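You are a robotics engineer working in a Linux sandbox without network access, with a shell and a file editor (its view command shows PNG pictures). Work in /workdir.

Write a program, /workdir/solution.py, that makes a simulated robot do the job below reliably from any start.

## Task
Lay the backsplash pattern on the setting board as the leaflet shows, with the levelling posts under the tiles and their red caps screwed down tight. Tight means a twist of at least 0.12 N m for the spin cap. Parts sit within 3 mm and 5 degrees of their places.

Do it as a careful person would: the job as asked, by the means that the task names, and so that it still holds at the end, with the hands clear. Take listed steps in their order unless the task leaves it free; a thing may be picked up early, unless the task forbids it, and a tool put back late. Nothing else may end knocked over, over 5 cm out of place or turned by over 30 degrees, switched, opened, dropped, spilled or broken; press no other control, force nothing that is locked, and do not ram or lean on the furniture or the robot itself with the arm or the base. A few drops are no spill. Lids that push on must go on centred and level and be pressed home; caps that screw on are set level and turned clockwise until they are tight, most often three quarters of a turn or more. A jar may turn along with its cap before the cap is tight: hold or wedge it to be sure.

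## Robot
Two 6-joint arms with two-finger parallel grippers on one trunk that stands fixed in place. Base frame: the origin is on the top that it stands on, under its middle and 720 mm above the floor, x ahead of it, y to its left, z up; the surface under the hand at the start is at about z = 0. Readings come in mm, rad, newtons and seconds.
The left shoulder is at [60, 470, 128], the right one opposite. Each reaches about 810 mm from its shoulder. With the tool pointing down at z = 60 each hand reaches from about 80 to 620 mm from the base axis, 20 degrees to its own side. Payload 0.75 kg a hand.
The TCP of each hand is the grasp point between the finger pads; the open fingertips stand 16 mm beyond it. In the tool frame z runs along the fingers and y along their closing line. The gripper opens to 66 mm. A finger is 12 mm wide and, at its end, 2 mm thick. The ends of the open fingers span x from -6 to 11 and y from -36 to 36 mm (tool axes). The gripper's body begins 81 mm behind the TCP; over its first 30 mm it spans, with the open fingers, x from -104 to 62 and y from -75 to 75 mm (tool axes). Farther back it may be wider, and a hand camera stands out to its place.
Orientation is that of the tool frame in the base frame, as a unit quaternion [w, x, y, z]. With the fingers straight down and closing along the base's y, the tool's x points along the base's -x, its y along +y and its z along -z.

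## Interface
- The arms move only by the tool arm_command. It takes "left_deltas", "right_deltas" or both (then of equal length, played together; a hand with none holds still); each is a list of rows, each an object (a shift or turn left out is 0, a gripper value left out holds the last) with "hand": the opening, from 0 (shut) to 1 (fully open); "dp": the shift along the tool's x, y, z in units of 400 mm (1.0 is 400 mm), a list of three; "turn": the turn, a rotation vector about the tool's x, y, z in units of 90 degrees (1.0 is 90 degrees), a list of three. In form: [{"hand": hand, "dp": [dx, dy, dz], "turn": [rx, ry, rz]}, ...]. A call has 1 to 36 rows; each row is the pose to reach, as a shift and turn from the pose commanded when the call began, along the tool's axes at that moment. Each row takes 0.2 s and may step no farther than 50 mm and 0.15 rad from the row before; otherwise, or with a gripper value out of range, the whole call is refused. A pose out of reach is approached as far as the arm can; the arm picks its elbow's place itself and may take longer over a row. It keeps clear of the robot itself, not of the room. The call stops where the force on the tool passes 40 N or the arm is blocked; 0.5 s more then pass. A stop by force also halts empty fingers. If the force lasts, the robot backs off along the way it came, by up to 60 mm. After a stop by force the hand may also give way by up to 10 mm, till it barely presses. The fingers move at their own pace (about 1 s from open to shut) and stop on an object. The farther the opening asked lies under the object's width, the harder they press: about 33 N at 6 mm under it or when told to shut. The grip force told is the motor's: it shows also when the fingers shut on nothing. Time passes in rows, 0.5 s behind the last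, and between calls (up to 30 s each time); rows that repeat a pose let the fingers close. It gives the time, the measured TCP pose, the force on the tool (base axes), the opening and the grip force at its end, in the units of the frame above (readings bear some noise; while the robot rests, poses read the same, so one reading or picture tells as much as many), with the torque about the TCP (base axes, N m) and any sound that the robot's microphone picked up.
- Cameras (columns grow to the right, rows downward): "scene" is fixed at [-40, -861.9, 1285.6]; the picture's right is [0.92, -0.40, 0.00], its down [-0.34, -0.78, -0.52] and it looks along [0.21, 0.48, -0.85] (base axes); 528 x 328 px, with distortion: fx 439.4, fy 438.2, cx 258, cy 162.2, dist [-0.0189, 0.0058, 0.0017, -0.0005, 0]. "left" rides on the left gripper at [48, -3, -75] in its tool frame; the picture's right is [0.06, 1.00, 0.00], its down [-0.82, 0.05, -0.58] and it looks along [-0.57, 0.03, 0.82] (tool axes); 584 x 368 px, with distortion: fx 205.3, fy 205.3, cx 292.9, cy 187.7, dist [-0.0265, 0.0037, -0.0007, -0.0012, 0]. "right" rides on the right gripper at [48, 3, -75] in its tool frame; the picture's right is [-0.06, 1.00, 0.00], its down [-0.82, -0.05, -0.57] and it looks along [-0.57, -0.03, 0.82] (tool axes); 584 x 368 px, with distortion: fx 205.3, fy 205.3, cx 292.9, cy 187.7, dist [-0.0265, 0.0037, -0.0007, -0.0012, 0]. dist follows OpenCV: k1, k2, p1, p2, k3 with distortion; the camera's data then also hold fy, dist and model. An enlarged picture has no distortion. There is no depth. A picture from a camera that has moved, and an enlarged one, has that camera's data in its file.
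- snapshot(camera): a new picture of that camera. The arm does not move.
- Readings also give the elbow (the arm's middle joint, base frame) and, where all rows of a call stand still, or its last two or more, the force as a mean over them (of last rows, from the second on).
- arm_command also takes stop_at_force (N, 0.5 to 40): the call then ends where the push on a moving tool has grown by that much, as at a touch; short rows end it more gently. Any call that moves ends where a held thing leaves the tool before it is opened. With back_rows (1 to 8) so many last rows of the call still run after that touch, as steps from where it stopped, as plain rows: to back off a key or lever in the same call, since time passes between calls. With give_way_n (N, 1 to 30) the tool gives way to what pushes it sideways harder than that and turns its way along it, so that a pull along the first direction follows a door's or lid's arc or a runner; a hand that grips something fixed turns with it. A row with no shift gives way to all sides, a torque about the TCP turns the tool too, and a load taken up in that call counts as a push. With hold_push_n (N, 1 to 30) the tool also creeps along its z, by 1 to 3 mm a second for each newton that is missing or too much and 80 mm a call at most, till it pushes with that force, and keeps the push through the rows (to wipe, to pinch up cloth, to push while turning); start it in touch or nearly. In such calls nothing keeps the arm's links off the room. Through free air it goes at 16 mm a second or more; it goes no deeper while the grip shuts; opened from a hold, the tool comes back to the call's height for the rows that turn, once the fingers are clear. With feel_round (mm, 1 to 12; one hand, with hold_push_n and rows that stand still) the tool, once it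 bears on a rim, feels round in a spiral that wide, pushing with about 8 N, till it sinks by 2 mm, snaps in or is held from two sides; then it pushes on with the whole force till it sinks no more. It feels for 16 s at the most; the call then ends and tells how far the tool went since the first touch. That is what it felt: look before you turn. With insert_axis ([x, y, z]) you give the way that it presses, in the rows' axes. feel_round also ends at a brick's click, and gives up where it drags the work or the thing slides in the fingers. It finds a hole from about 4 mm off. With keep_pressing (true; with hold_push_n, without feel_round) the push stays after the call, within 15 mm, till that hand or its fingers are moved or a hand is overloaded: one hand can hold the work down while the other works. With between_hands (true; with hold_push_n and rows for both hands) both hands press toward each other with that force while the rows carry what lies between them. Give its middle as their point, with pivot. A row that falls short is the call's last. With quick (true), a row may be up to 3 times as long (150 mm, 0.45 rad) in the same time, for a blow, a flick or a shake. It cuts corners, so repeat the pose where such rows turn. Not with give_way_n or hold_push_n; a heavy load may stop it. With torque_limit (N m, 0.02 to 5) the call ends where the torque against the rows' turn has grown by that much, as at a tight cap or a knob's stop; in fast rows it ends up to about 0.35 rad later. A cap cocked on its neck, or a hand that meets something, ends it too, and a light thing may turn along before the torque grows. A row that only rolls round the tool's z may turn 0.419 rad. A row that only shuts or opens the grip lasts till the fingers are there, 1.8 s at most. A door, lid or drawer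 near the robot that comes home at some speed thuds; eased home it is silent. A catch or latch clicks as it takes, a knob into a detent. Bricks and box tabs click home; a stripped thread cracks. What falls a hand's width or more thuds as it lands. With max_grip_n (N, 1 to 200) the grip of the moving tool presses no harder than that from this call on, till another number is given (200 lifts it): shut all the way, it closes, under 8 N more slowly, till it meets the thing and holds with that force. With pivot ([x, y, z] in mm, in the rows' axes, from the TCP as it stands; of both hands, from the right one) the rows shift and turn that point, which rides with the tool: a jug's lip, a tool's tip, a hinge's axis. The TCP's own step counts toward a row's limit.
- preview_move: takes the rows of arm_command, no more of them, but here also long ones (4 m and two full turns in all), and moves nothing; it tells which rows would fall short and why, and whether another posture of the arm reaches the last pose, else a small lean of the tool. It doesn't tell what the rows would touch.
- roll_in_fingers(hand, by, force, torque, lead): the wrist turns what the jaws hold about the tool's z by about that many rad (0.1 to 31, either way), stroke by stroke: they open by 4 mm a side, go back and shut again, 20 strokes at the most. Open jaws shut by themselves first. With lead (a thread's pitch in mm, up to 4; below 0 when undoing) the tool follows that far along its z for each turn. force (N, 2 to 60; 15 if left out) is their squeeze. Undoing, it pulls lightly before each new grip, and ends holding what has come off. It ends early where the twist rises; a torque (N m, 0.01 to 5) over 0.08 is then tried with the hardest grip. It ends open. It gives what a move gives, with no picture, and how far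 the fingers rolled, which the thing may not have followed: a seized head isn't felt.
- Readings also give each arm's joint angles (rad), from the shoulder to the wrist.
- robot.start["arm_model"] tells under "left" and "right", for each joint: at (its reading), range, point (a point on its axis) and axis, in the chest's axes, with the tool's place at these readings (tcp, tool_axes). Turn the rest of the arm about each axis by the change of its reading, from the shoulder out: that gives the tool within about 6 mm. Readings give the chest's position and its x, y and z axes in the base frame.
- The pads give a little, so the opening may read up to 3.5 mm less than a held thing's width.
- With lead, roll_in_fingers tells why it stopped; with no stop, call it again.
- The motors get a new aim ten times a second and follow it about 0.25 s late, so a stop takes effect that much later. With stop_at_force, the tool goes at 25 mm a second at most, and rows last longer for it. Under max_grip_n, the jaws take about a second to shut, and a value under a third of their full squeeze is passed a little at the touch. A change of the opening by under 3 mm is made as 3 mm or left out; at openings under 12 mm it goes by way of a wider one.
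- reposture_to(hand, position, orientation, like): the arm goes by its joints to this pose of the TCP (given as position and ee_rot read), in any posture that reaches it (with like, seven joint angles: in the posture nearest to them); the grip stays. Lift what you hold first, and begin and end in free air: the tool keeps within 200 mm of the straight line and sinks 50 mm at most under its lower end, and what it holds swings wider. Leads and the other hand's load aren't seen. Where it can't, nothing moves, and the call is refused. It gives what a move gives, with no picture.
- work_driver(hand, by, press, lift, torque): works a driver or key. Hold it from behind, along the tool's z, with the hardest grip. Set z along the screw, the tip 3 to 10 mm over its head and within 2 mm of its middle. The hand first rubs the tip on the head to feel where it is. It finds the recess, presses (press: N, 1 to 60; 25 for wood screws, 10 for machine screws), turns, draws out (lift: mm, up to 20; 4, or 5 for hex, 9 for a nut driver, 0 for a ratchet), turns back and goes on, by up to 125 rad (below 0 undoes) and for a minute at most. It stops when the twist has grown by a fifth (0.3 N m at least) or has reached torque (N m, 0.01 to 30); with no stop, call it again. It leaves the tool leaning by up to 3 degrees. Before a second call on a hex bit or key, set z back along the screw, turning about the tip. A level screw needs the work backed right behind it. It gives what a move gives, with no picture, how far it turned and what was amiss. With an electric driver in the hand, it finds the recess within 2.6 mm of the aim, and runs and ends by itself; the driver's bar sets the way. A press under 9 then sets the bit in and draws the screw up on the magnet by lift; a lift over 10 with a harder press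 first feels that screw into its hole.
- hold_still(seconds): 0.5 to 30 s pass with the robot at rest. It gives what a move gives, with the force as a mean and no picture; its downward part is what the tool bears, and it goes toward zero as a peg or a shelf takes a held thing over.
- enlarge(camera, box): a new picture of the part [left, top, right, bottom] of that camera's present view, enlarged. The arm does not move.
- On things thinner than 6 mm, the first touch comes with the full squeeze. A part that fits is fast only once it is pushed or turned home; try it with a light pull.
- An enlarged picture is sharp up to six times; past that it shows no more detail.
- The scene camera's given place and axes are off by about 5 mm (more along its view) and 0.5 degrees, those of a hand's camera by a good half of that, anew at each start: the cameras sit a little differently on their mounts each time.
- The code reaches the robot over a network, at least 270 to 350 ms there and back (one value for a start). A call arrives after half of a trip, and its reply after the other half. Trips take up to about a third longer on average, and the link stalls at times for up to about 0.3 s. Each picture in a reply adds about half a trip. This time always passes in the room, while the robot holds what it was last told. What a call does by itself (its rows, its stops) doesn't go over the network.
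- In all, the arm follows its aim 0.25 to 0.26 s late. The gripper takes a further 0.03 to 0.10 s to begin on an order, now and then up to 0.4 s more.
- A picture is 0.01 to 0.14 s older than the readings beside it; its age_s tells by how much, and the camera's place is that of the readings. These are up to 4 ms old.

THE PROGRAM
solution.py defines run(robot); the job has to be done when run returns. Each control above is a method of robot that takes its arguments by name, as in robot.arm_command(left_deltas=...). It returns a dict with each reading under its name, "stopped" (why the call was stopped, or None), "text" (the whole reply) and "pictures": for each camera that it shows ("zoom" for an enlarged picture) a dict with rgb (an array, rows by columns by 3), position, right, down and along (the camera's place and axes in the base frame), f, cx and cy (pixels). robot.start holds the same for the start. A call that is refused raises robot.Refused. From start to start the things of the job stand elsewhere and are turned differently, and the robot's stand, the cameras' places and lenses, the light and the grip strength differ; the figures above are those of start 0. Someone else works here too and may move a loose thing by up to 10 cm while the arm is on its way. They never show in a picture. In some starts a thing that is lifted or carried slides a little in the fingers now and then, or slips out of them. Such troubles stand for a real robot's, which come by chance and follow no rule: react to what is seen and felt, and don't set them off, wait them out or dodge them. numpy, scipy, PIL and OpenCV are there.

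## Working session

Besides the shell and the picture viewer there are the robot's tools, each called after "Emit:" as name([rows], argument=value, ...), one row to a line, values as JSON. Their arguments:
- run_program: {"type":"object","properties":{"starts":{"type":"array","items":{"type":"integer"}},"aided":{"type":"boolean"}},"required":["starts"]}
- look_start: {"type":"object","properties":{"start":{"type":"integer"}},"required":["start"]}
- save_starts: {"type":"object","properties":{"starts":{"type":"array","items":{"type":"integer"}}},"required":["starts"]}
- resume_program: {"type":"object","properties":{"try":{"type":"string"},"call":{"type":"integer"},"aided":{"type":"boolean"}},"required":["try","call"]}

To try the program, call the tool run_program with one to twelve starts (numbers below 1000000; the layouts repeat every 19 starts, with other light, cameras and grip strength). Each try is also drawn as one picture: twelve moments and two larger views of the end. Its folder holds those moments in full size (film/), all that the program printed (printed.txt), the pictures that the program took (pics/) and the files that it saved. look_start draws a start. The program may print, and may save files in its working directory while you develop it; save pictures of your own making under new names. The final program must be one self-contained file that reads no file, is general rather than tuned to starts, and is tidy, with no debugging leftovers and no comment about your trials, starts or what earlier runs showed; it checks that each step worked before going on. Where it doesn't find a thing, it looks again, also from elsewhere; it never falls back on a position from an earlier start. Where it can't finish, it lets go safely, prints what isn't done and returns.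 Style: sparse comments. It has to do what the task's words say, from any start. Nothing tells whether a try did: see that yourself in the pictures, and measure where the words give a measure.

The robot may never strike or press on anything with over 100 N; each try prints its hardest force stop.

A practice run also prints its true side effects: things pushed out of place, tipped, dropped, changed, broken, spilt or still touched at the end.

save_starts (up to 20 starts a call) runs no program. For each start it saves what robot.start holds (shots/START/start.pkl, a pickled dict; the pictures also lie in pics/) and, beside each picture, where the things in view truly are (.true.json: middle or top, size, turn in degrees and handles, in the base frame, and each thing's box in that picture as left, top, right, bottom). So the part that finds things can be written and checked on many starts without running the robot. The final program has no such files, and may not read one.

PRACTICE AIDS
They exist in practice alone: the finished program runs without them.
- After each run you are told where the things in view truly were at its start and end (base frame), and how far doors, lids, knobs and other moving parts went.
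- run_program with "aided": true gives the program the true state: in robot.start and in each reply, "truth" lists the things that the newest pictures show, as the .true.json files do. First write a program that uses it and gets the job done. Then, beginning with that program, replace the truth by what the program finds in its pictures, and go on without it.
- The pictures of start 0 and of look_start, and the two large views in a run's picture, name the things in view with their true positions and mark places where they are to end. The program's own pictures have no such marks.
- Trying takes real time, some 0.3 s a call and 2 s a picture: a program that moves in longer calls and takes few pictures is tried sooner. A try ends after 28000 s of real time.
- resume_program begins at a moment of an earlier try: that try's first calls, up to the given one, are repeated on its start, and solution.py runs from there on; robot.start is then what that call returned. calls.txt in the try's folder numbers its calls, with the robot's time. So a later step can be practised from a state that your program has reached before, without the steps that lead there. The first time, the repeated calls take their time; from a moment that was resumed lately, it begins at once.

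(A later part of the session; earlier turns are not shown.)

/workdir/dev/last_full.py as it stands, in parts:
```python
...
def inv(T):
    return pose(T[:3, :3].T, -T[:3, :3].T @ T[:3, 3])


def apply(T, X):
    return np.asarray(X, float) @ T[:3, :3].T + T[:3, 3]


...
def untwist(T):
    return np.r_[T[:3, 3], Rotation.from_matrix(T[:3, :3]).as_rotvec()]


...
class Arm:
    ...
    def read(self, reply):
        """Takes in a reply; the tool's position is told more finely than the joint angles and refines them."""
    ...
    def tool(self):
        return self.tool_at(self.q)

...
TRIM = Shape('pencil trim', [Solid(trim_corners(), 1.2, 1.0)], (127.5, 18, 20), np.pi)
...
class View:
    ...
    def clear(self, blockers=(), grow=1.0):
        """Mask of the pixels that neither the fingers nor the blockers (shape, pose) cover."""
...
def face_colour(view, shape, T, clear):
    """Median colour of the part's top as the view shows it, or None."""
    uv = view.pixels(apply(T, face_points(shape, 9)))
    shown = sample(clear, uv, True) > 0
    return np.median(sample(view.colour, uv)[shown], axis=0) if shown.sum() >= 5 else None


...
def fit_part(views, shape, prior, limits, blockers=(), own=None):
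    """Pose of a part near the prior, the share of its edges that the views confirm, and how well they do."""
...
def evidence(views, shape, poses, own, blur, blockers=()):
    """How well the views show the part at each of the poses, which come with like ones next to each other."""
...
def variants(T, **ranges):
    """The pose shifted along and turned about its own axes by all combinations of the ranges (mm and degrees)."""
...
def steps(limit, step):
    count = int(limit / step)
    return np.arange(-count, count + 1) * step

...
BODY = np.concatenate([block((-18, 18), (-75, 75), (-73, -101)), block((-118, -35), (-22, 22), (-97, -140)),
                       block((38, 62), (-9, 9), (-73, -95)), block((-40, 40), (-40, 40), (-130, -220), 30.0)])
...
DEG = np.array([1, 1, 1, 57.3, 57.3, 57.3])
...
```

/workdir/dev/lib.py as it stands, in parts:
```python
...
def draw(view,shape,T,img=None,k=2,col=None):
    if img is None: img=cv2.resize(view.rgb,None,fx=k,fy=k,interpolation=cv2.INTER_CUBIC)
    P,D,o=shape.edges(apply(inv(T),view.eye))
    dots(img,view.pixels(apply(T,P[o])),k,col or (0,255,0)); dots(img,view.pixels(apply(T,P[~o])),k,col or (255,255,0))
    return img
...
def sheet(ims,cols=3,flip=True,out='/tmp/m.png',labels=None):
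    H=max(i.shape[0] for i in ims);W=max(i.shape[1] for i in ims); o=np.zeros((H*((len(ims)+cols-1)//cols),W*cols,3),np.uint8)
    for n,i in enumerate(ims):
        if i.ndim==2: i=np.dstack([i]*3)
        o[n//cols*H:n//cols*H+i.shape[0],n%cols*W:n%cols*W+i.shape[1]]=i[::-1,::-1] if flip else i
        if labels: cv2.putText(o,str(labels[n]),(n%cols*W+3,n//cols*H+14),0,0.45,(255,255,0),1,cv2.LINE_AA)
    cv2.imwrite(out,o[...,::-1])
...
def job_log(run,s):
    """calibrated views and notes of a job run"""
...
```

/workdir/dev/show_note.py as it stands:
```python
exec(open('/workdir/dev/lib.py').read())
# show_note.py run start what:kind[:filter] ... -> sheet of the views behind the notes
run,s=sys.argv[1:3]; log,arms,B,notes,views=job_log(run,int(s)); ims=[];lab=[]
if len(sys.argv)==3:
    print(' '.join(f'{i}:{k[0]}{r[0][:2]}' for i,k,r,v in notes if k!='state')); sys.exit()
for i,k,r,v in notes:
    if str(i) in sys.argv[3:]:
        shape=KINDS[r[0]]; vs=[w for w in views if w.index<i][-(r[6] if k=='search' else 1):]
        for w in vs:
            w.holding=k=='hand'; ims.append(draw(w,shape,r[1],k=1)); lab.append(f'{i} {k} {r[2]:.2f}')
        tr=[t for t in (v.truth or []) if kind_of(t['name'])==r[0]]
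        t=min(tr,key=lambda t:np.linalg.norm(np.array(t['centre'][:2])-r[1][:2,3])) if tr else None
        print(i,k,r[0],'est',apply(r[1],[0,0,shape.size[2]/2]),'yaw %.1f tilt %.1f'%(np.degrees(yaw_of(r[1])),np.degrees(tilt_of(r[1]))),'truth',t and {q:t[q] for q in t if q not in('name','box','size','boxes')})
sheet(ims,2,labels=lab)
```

```bash
cd /workdir && python3 dev/odd.py 014 5 | cut -c1-200; python3 dev/show_note.py 014 5 | cut -c1-900; cat dev/b_hand.py dev/bench.py
```

```text
===== 5 layout 5
[1 call 104] 216 post [ 581 -357] right (0, -0.24) 14 7.0 8 1.7 to [ 302 -203] True
 inspect share 0.04 [-0.08 1.05 0. -0. 0. -0.26]
stock [ 581.48 -357.55] 16 [('po', 444, 102, 0.64), ('po', 5
[1 call 104] 253 post [ 518 -284] right (0, 0.0) 14 7.0 8 1.2 to [ 302 -203] True
 in hand share 0.80 [-0.09 0.05 -5. 0.02 -0.08 -0.01] 2.6
[3 call 197] 425 trim [ 375 -584] right (-20, 0.0) 14 7.0 8 0.1 to [419 -30] True
 in hand share 0.75 [10.04 0.11 -4.79 -0.04 8.61 -0.3 ] 17.2
 search 9 2 share 0.72 [-11.36 0.82 1.63 -0.58 2.02 0.12] z 23.6
 sits False
[3 call 197] 479 trim [418 -42] right (-20, 0.0) 14 7.0 8 0.0 to [419 -30] True
 in hand share 0.75 [ 0.64 -0.06 -3.1 0.01 -1.61 -0.33] 17.2
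 search 9 2 share 0.67 [ 0.3 0.01 -0.1 -0.31 0.34 -0.02] z 21.9
[4 call 248] 529 trim [602 261] left (-20, 0.0) 14 7.0 8 0.3 to [134 -24] False
 inspect share 0.89 [-2.39 -1.93 -0.01 0. -0. -0.27]
[4 call 248] 580 trim [133 -23] right (-20, 0.0) 14 7.0 8 0.0 to [ 419 -163] True
 in hand share 0.84 [ 1.96 0.02 -4.58 -0. -2.98 -0.01] 17.2
 in hand share 0.54 [0. 0. 0. 0. 0. 0.] 17.2
 sits False
[4 call 248] 665 trim [ 421 -163] right (-20, 0.0) 8 4.0 0 6.2 to [ 419 -163] True
 in hand share 0.73 [-0.86 -0.19 3.18 0.04 5.49 -0.08] 17.4
 in hand share 0.59 [ 1.03 0.02 -0.07 0.01 0.5 -0. ] 17.4
 in hand share 0.52 [ 1.31 0.1 -8.79 -0.01 -0.05 -0.04] 17.4
 sits False
[4 call 248] 725 trim [ 420 -163] right (-20, 0.0) 14 7.0 2 2.0 to [ 419 -163] True
 in hand share 0.58 [-0.1 0.11 -0.08 -0.02 0.21 0.12] 17.8
 in hand share 0.50 [ 1.05 0.18 -7.25 -0.03 -0.09 0.05] 17.4
 in hand share 0.64 [-0.9 0.16 0.01 -0.03 -0.01 0.07] 17.3
 search 9 2 share 0.70 [ 0.22 0.21 0.18 -0.29 -0.24 0.07] z 22.2
[5 call 363] 779 green [ 150 -250] right (-8, 0.0) 14 7.0 8 0.0 to [381 -17] True
 SLIP [ 150.73 -250.63 86.3 ] [ -1.07 -0.58 -39.21] ['stopped in row 5 (right hand): the held thing left the tool; the commanded pose is now the measured one']
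 search 55 3 share 0.93 [-2.27 1.27 -0.19 -0.08 -0.16 -7.82] z -0.2
[8 call 490] 1046 blue [ 523 -105] right (0, 0.0) 14 7.0 8 1.6 to [328   8] True
 in hand share 0.97 [ 0.49 0.07 -6.42 -0.04 -1.17 0.02] 47.0
 search 9 2 share 0.69 [ 0.26 -0.18 0.51 -0.13 -0.13 0.04] z 22.5
[10 call 549] 1160 green [165  88] right (-8, 0.0) 14 7.0 8 0.5 to [ 329 -176] True
 pick miss [0.86 2.71 4.55] opening 47.3
 BLOCKED the fingers have no room at the place
picks 29 end 17 call 938
79:ipo 89:hpo 92:hpo 95:hpo 110:spo 117:ipo 127:ipo 134:hpo 138:hpo 141:hpo 159:spo 164:ipo 173:hpo 176:hpo 179:hpo 189:ipo 196:hpo 199:hpo 202:hpo 220:spo 224:itr 231:htr 235:htr 238:htr 251:str 254:itr 265:htr 268:htr 271:htr 282:str 288:itr 295:htr 301:htr 304:htr 316:itr 323:htr 328:htr 331:htr 342:str 345:itr 356:itr 364:htr 368:htr 371:htr 386:str 389:itr 396:htr 400:htr 403:htr 418:str 423:igr 430:hgr 441:sgr 444:igr 451:hgr 456:hgr 459:hgr 477:sgr 483:ior 490:hor 493:hor 496:hor 506:ior 516:hor 521:hor 524:hor 536:sor 540:iwh 547:hwh 550:hwh 554:hwh 570:swh 575:ibl 587:hbl 590:hbl 593:hbl 609:sbl 614:iwh 621:hwh 626:hwh 630:hwh 641:swh 645:igr 655:hgr 659:hgr 663:hgr 666:hgr 674:igr 681:hgr 685:hgr 691:hgr 704:sgr 709:iwh 716:hwh 720:hwh 724:hwh 740:swh 744:igr 755:hgr 761:hgr 764:hgr 777:sgr 781:ior 789:hor 794:hor 797:hor 807:ior 816:hor 820:hor 824:hor 835:sor 839:ica 848:hca 
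exec(open('/workdir/dev/bench.py').read())
if os.environ.get('PRE'): exec(os.environ['PRE'])
import collections
run=sys.argv[1]; st=collections.defaultdict(list); t0=time.time(); only=os.environ.get('ONLY')
for s in map(int,sys.argv[2:]):
    log,arms,B,notes,views=job_log(run,s); j=Job.__new__(Job); j.robot=NoteRobot(); part=None
    for i,k,r,v in notes:
        if k=='inspect': part=Part(r[0],r[1]); part.colour=face_colour(v,part.shape,r[1],v.clear())
        if k=='hand' and (not only or r[0] in only):
            if part.held is None: part.held=first=r[3]
            v.holding=True; close_up=lambda *a: v; a=v.arm; a.load=part; a.q=v.q; before=part.held
            j.in_hand(a); sh=j.robot.last[3]; t=truth_of(v,r[0],v.tool@part.held); d=untwist(inv(before)@part.held)*DEG
            dz=np.nan if t is None else apply(v.tool@part.held,[0,0,part.shape.size[2]/2])[2]-t['centre'][2]
            st[part.shape.name].append((sh,dz))
            if np.abs(d[:3]).max()>2 or abs(d[4])>2.5 or sh<0.6 or abs(dz)>2.8: print(s,i,r[0],'%.2f'%sh,d,'dz %.1f'%dz,'tilt %.1f'%np.degrees(tilt_of(v.tool@part.held)),t and t['tilt'])
for k,v in st.items(): v=np.array(v); print(k,len(v),'share min/mean %.2f %.2f'%(v[:,0].min(),v[:,0].mean()),'dz %.2f+-%.2f'%(np.nanmean(v[:,1]),np.nanstd(v[:,1])))
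print('time %.0f'%(time.time()-t0))
"""replays the search / in-hand / inspect fits of logged runs with the present sources"""
exec(open('/workdir/dev/lib.py').read())
def say(*a): pass
def job_state(j): return None
class NoteRobot:
    def note(s,*a): s.last=a
def fake_job(arms,st):
    j=Job.__new__(Job); j.robot=NoteRobot(); j.arms=[arms['right'],arms['left']]; j.board=st['board']
    j.loose=[Part(*p) for p in st['loose']]; j.laid=[Part(*p) for p in st['laid']]; return j
def truth_of(v,kind,T):
    tr=[t for t in (v.truth or []) if kind_of(t['name'])==kind]
    t=min(tr,key=lambda t:np.linalg.norm(np.array(t['centre'][:2])-T[:2,3])) if tr else None
    return t if t and np.linalg.norm(np.array(t['centre'][:2])-T[:2,3])<22 else None
def searches(run,s):
    log,arms,B,notes,views=job_log(run,s)
    for i,k,r,v in notes:
        if k=='search':
            kind,T,share,guess,radius,span,n,colour,st=r[:9]; j=fake_job(arms,st); vs=[w for w in views if w.index<i][-n:]
            near=[p for p in j.loose if p.kind==kind and np.linalg.norm(p.at-guess[:2,3])<12 and radius<20]
            part=near[0] if near else Part(kind,guess); part.colour=colour
            place=min([B@seat(*p) for p in PATTERN if p[0]==kind],key=lambda P:np.linalg.norm(P[:2,3]-guess[:2,3]))
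            yield i,j,part,vs,guess,radius,span,place,T,share,truth_of(v,kind,T)
```

```bash
cd /workdir && python3 dev/show_note.py 014 5 231 238 331 371 400 403 | cut -c1-250
```

```text
231 hand trim est [ 374.93 -585.29   54.89] yaw -87.8 tilt 0.3 truth {'centre': [372.0, -588.0, 57.0], 'yaw': 92.0, 'tilt': 0, 'foot_top_z': [47.0, 68.0]}
238 hand trim est [420.28 -30.86  44.26] yaw 90.2 tilt 0.5 truth {'centre': [421.0, -46.0, 47.0], 'yaw': -90.0, 'tilt': 3, 'foot_top_z': [33.0, 61.0]}
331 hand trim est [ 419.69 -163.32   48.34] yaw 90.2 tilt 0.2 truth {'centre': [419.0, -167.0, 52.0], 'yaw': -90.0, 'tilt': 3, 'foot_top_z': [39.0, 66.0]}
371 hand trim est [ 421.16 -161.06   42.81] yaw 90.4 tilt 0.6 truth {'centre': [421.0, -166.0, 47.0], 'yaw': 90.0, 'tilt': 13, 'foot_top_z': [29.0, 65.0]}
400 hand trim est [ 420.33 -162.65   73.8 ] yaw 90.2 tilt 0.2 truth {'centre': [420.0, -166.0, 79.0], 'yaw': -90.0, 'tilt': 7, 'foot_top_z': [66.0, 91.0]}
403 hand trim est [ 419.9  -164.72   49.54] yaw 90.9 tilt 0.3 truth {'centre': [420.0, -168.0, 54.0], 'yaw': -89.0, 'tilt': 7, 'foot_top_z': [42.0, 67.0]}
```

View /tmp/m.png

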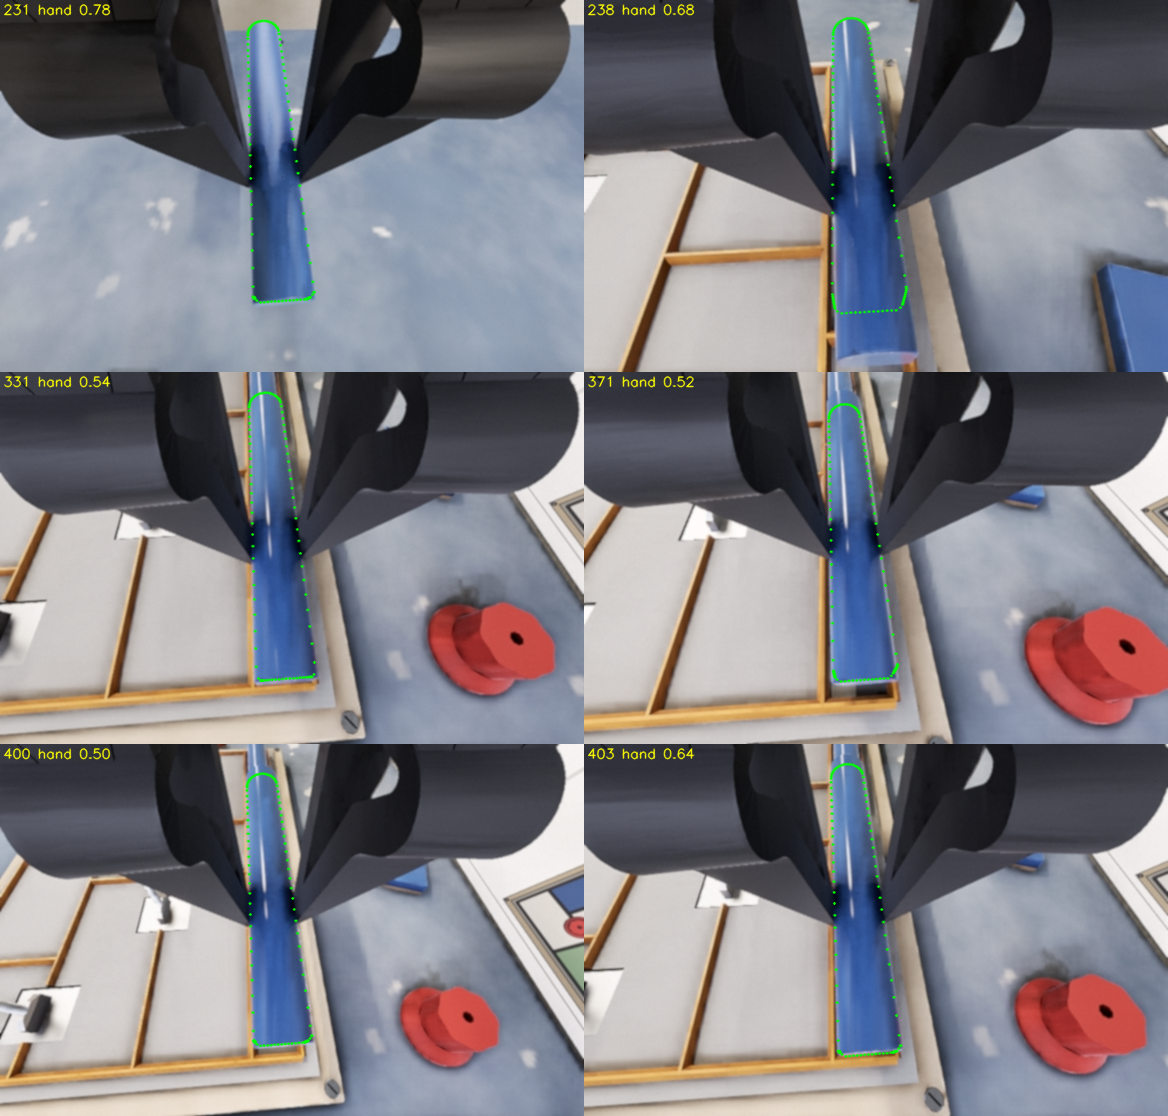

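```bash
cd /workdir && python3 dev/show_note.py 014 5 224 231 235 323 328 331 | cut -c1-250
```

```text
224 inspect trim est [ 375.71 -583.93    9.82] yaw 92.4 tilt 0.0 truth {'centre': [372.0, -588.0, 10.0], 'yaw': 92.0, 'tilt': 0, 'foot_top_z': [0.0, 20.0]}
231 hand trim est [ 374.93 -585.29   54.89] yaw -87.8 tilt 0.3 truth {'centre': [372.0, -588.0, 57.0], 'yaw': 92.0, 'tilt': 0, 'foot_top_z': [47.0, 68.0]}
235 hand trim est [422.56 -21.4   75.34] yaw 89.4 tilt 8.6 truth {'centre': [422.0, -37.0, 80.0], 'yaw': -91.0, 'tilt': 5, 'foot_top_z': [64.0, 95.0]}
323 hand trim est [133.47 -22.68  52.69] yaw 89.9 tilt 2.8 truth {'centre': [133.0, -24.0, 58.0], 'yaw': -91.0, 'tilt': 0, 'foot_top_z': [48.0, 68.0]}
328 hand trim est [ 420.59 -163.14   81.89] yaw 89.9 tilt 0.2 truth {'centre': [420.0, -167.0, 86.0], 'yaw': -91.0, 'tilt': 3, 'foot_top_z': [72.0, 99.0]}
331 hand trim est [ 419.69 -163.32   48.34] yaw 90.2 tilt 0.2 truth {'centre': [419.0, -167.0, 52.0], 'yaw': -90.0, 'tilt': 3, 'foot_top_z': [39.0, 66.0]}
```

View /tmp/m.png

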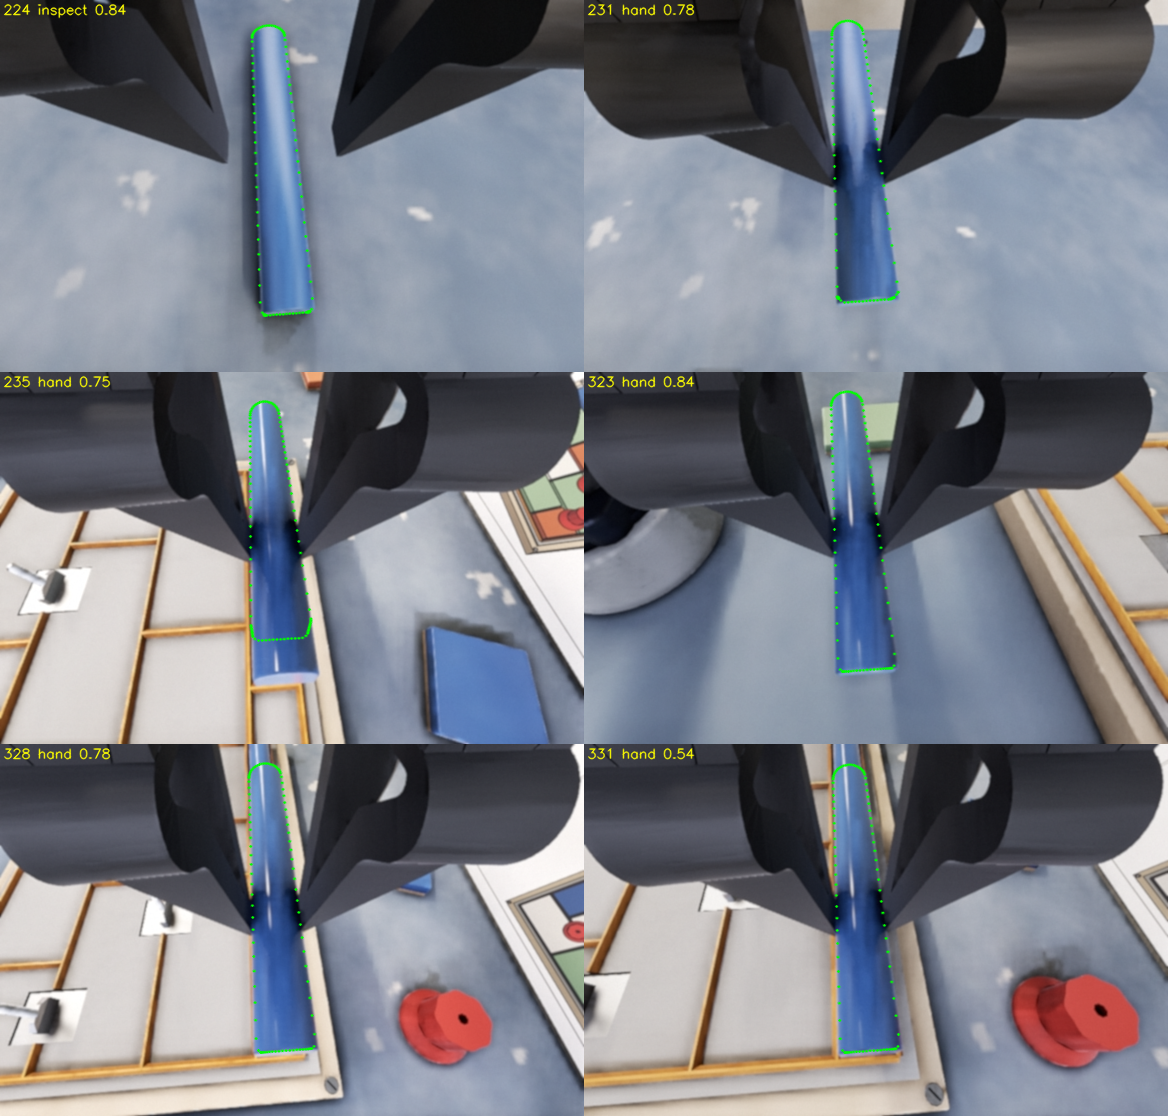

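```bash
cd /workdir && cat > /tmp/t1.py <<'E'
exec(open('/workdir/dev/bench.py').read())
log,arms,B,notes,views=job_log('014',5)
N={i:(k,r,v) for i,k,r,v in notes}
k,r,v=N[224]; own=face_colour(v,TRIM,r[1],v.clear())
k,r,v=N[235]; v.holding=True; before=v.tool@r[3]; limits=np.r_[1.0, 0.3, 0.8, np.radians([0.3, 1.2, 0.3])]
poses=variants(before, x=steps(11, 1.3), z=np.arange(-10, 3.1, 1.3), pitch=steps(15,3))
sc=evidence([v],TRIM,poses,own,1.0)
for j in np.argsort(-sc)[:12]: print((untwist(inv(before)@poses[j])*DEG).round(1),round(sc[j],3))
ims=[]
for x,z,p in ((-5,0,5),(-5,0,-5),(-5,-3,5),(-3,2,5),(-7,3,5),(10,-5,8)):
    T0=variants(before,x=[x],z=[z],pitch=[p])[0]; T,sh,q=fit_part([v],TRIM,T0,limits,(),own)
    print((untwist(inv(before)@T)*DEG).round(1),'%.2f %.2f'%(sh,q),evidence([v],TRIM,T[None],own,0.6),evidence([v],TRIM,T[None],own,1.0),apply(T,[0,0,10])); ims.append(draw(v,TRIM,T,k=1))
sheet(ims,2)
E
python3 /tmp/t1.py
```

```text
[10.4  0.  -4.8  0.   9.  -0. ] 0.345
[10.4 -0.  -3.5  0.   9.  -0. ] 0.332
[ 9.1  0.  -3.5  0.   9.  -0. ] 0.332
[10.4 -0.  -6.1  0.   9.  -0. ] 0.33
[ 9.1 -0.  -4.8  0.   9.  -0. ] 0.329
[ 9.1  0.  -6.1  0.   6.  -0. ] 0.326
[10.4 -0.  -7.4  0.   6.  -0. ] 0.325
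[10.4 -0.  -6.1  0.   6.  -0. ] 0.32
[ 0.  -0.   1.7  0.   9.  -0. ] 0.318
[ 7.8 -0.  -2.2  0.   9.  -0. ] 0.317
[ 0.  0.  3.  0.  9. -0.] 0.317
[ 9.1  0.  -7.4  0.   6.  -0. ] 0.317
[-4.6  0.4  0.1 -0.1  4.3 -0. ] 0.67 0.40 [0.21] [0.18] [422.21 -36.83  80.34]
[-5.1  0.1  0.  -0.  -4.9  0. ] 0.32 0.17 [0.13] [0.12] [422.54 -38.92  80.21]
[-5.2  0.1 -2.9 -0.   5.  -0.1] 0.53 0.33 [0.19] [0.16] [422.44 -37.29  77.33]
[-2.3  0.3  1.3 -0.1  6.6  0. ] 0.80 0.44 [0.36] [0.31] [422.29 -34.04  81.49]
[-6.9  0.2  2.9 -0.   5.3  0. ] 0.50 0.32 [0.18] [0.16] [422.35 -38.89  83.05]
[ 9.4  0.1 -5.  -0.   8.  -0.3] 0.75 0.45 [0.39] [0.34] [422.58 -22.1   75.15]
```

View /tmp/m.png

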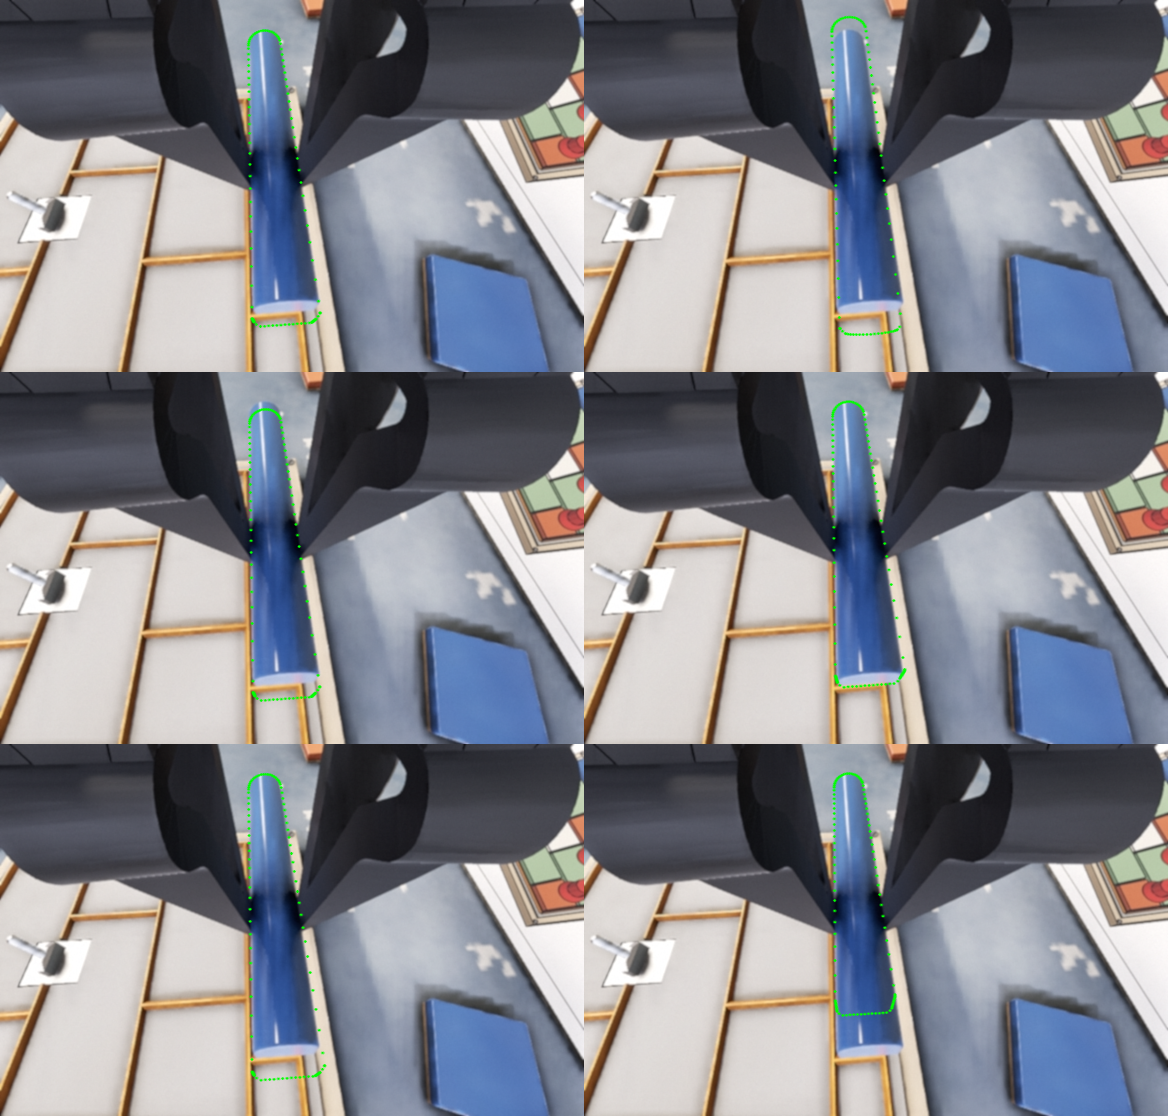

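```bash
cd /workdir && cp -r src dev/src_v3
(python3 dev/b_hand.py 014 2 4 5 6 7 8 9 10 11 12 13 15 > /tmp/hand0.txt 2>&1 &) ; (python3 dev/b_search.py 014 2 4 5 6 7 8 9 10 11 12 13 15 > /tmp/search0.txt 2>&1 &) ; sleep 420; cat /tmp/hand0.txt /tmp/search0.txt
```

```text
2 316 trim 0.51 [ 0.  0.  0. -0. -0. -0.] dz -0.3 tilt 0.4 0
4 123 post 0.89 [-2.33  0.09  2.68 -0.04 -0.11 -0.01] dz 2.7 tilt 1.3 1
5 138 post 0.80 [-0.09  0.05 -5.    0.02 -0.08 -0.01] dz 0.4 tilt 0.3 0
5 231 trim 0.78 [ 1.14  0.08 -2.41 -0.02 -0.21 -0.12] dz -2.1 tilt 0.3 0
5 235 trim 0.75 [10.04  0.11 -4.79 -0.04  8.61 -0.3 ] dz -4.7 tilt 8.6 5
5 265 trim 0.75 [ 0.64 -0.06 -3.1   0.01 -1.61 -0.33] dz -3.4 tilt 1.0 2
5 268 trim 0.78 [ 0.03 -0.05  0.29  0.01 -0.81 -0.15] dz -3.0 tilt 1.2 1
5 271 trim 0.73 [ 0.01  0.06 -0.02 -0.01 -0.13 -0.04] dz -3.2 tilt 0.7 2
5 323 trim 0.84 [ 1.96  0.02 -4.58 -0.   -2.98 -0.01] dz -5.3 tilt 2.8 0
5 328 trim 0.78 [ 0.1   0.04  0.29 -0.01 -0.11  0.06] dz -4.1 tilt 0.2 3
5 331 trim 0.54 [ 0.  0. -0.  0. -0. -0.] dz -3.7 tilt 0.2 3
5 364 trim 0.73 [-0.86 -0.19  3.18  0.04  5.49 -0.08] dz 4.8 tilt 11.2 2
5 368 trim 0.59 [ 1.03  0.02 -0.07  0.01  0.5  -0.  ] dz 4.1 tilt 0.6 13
5 371 trim 0.52 [ 1.31  0.1  -8.79 -0.01 -0.05 -0.04] dz -4.2 tilt 0.6 13
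5 396 trim 0.58 [-0.1   0.11 -0.08 -0.02  0.21  0.12] dz 1.8 tilt 10.1 0
5 400 trim 0.50 [ 1.05  0.18 -7.25 -0.03 -0.09  0.05] dz -5.2 tilt 0.2 7
5 403 trim 0.64 [-0.9   0.16  0.01 -0.03 -0.01  0.07] dz -4.5 tilt 0.3 7
5 590 blue 0.97 [ 0.49  0.07 -6.42 -0.04 -1.17  0.02] dz -1.5 tilt 0.6 1
7 201 post 0.87 [-2.1  -0.06  0.4   0.02 -0.1   0.02] dz 1.0 tilt 0.9 1
8 258 trim 0.76 [-2.24  0.1  -0.87 -0.01  0.03  0.03] dz 1.0 tilt 0.3 4
8 325 trim 0.85 [ 1.32 -0.27 -2.88  0.06 -1.09  0.04] dz -2.5 tilt 10.9 6
8 489 trim 0.78 [ 4.05 -0.01 -2.04  0.01  0.04 -0.07] dz -1.9 tilt 0.2 7
8 809 white 0.87 [-0.67 -0.05 -1.96  0.01  2.87  0.04] dz -0.0 tilt 2.5 3
8 962 cap 0.75 [ 0.51  0.11 -5.34 -0.03  1.36 -0.  ] dz nan tilt 1.8 None
10 250 trim 0.83 [ 2.51  0.05 -0.27 -0.01  0.38  0.18] dz -0.9 tilt 0.4 0
10 604 green 0.98 [-0.56  0.04 -2.27 -0.01  3.13  0.06] dz -0.0 tilt 2.9 3
11 167 post 0.76 [ 0.87  0.02  1.76  0.02 -6.25  0.  ] dz 1.5 tilt 6.6 1
11 298 trim 0.79 [ 0.63  0.02 -3.33  0.   -2.95 -0.2 ] dz -3.4 tilt 2.7 0
11 301 trim 0.77 [ 0.02 -0.14  0.13  0.03 -0.1  -0.04] dz -3.9 tilt 0.2 3
13 128 post 0.84 [ 0.25  0.01 -4.78 -0.04 -0.1   0.02] dz 0.4 tilt 0.5 3
13 262 trim 0.93 [ 1.58 -0.09 -3.48  0.02 -2.44  0.  ] dz -3.9 tilt 2.3 0
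13 945 cap 0.85 [-0.11  0.08 -2.26  0.    0.75  0.  ] dz -0.3 tilt 0.9 1
15 682 cap 0.83 [ 0.07 -0.12 -2.17  0.03  0.28  0.  ] dz nan tilt 0.4 None
15 843 cap 0.86 [-0.25  0.06 -4.25  0.01  1.06 -0.  ] dz -1.1 tilt 1.7 2
levelling post 135 share min/mean 0.66 0.87 dz 0.04+-0.71
pencil trim 119 share min/mean 0.50 0.81 dz -0.64+-1.59
long tile 224 share min/mean 0.75 0.95 dz -0.59+-0.50
square tile 140 share min/mean 0.81 0.97 dz -1.03+-0.43
spin cap 105 share min/mean 0.74 0.84 dz -0.61+-0.45
time 365
4 338 trim 9 0.98 [ 0.55 -1.23  0.78 -9.7  -0.16 -0.09] sits False truth 32.0 0
4 379 trim 9 0.98 [-0.06 -1.37  0.67 -9.49  0.03 -0.28] sits False truth 32.0 0
5 342 trim 9 0.84 [  0.33  -1.25   1.84 -10.37  -0.    -0.21] sits False truth 32.0 0
5 386 trim 9 0.72 [  0.45  -0.96   1.54 -10.3   -1.13  -0.06] sits False truth 32.0 0
7 258 trim 9 0.94 [-0.45  1.25  0.7   9.82 -0.23  0.02] sits False truth 32.0 0
7 323 trim 9 1.00 [  0.7   -1.29   0.8  -10.16  -0.1   -0.  ] sits False truth 32.0 0
8 273 trim 9 0.97 [  0.25  -2.05   0.8  -10.99  -0.39   0.07] sits False truth 32.0 0
8 306 trim 9 0.96 [ -0.66  -1.53   0.64 -10.71  -0.2    0.18] sits False truth 32.0 0
8 347 trim 9 0.94 [ -0.98  -1.31   1.2  -10.93   0.15  -0.  ] sits False truth 32.0 0
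8 391 trim 9 0.92 [ -0.45  -1.92   0.56 -10.53  -0.28  -0.1 ] sits False truth 32.0 0
8 433 trim 9 0.98 [  0.1   -1.42   0.55 -10.52  -0.3    0.22] sits False truth 32.0 0
8 473 trim 9 0.97 [ -0.51  -1.34   0.77 -10.64  -0.27  -0.  ] sits False truth 32.0 0
8 510 trim 9 0.96 [-4.68 -1.56  2.6  -8.64  1.77  0.53] sits False truth 34.0 2
levelling post 36 share min/mean 0.72 0.88 dz 0.25+-0.24 tilt mean 0.38 max 1.09
pencil trim 36 share min/mean 0.67 0.90 dz 0.35+-0.40 tilt mean 3.91 max 11.00
long tile 64 share min/mean 0.77 0.94 dz -0.09+-0.24 tilt mean 0.21 max 0.53
square tile 32 share min/mean 0.63 0.87 dz -0.31+-0.30 tilt mean 0.43 max 0.96
spin cap 40 share min/mean 0.76 0.90 dz -0.19+-0.29 tilt mean 0.19 max 0.75
time 304
```

```bash
cd /workdir && cat > dev/trace.py <<'E'
exec(open('/workdir/dev/lib.py').read())
run,s,a,b=sys.argv[1],int(sys.argv[2]),int(sys.argv[3]),int(sys.argv[4])
log,arms,B,notes,views=job_log(run,s)
for i,(n,k,r) in enumerate(log):
    if n!='arm_command':
        if a<=i<=b: print(i,n,k if n=='note' else '')
        continue
    name='left' if 'left_deltas' in k else 'right'; arm=arms[name]; q=arm.q.copy(); arm.read(r)
    if a<=i<=b:
        rows=k[name+'_deltas']; T=arm.tool
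        print(i,name[0],len(rows),'h%.0f'%r[name+'_opening'],T[:3,3].round(1),'dq',((arm.q-q)*1e3).round().astype(int),'dp',(np.array(rows[-1]['dp'])*400).round(1),'F',np.round(r[name+'_contact_force']).astype(int),(r['stopped'] or '')[:30])
E
python3 dev/trace.py 014 5 644 657; grep -h "pick miss" runs/01[34]_start*/out.txt | python3 -c "
import sys,re,numpy as np
v=np.array([[float(x) for x in re.findall(r'-?\d+\.?\d*',l)][:3] for l in sys.stdin]); v=v[v[:,2]>-10]; print(len(v),np.percentile(v[:,2],[0,1,5,25,50,75,95,99,100]),np.sort(v[:,2])[-10:],np.sort(v[:,2])[:10])"
```

```text
644 enlarge 
645 note inspect
646 r 6 h62 [159.8  89.6  34.3] dq [  3  24  56   4 -83   0] dp [ 1.4 -1.  34.6] F [1 3 4] 
647 r 7 h62 [161.2  88.   17.1] dq [ -6  11  37  10 -44  -4] dp [-4.6 -2.1 14.6] F [-3 -9  2] 
648 r 2 h62 [160.   88.   17.1] dq [  7  -5  10 -15  -9   0] dp [  2.9   4.  -15.8] F [ 1  6 -5] 
649 r 2 h62 [163.5  88.5  20.2] dq [ -6   0 -11   0   8   0] dp [-5.  -0.3  0.9] F [-2 -9 -4] 
650 r 2 h62 [159.9  85.9  15. ] dq [ 0  0 18 16 -7  4] dp [ 4.6 -2.8  5.5] F [-2  0 -3] 
651 r 1 h47 [159.5  86.6  18.4] dq [  0  -1 -10   2  10   0] dp [0. 0. 0.] F [ -3 -16  -3] 
652 r 6 h47 [159.7  88.3  26. ] dq [  0  -1 -24   0  22   0] dp [  0.    5.5 -21.4] F [-1  1 -7] 
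653 r 6 h47 [158.9  86.   64.5] dq [  0 -36 -61   0  99   0] dp [  1.6  -0.7 -40.5] F [ 0  4 -8] 
654 enlarge 
655 note hand
656 r 4 h47 [159.2  86.3  86.3] dq [ -1  -4 -66   0  68   3] dp [  0.7   0.5 -20.5] F [ 0  3 -7] 
657 r 18 h47 [ 327.1 -183.9   91.7] dq [ -587  -675  1108    16  -458 -2129] dp [-175.1 -271.4  -16. ] F [ 9 10 -2] 
325 [-2.89   -2.1904 -1.096  -0.33    0.04    0.36    1.202   3.2412  4.97  ] [1.67 1.74 2.03 2.13 2.17 2.96 3.33 3.59 4.55 4.97] [-2.89 -2.74 -2.22 -2.2  -2.16 -2.06 -1.73 -1.6  -1.51 -1.49]
```

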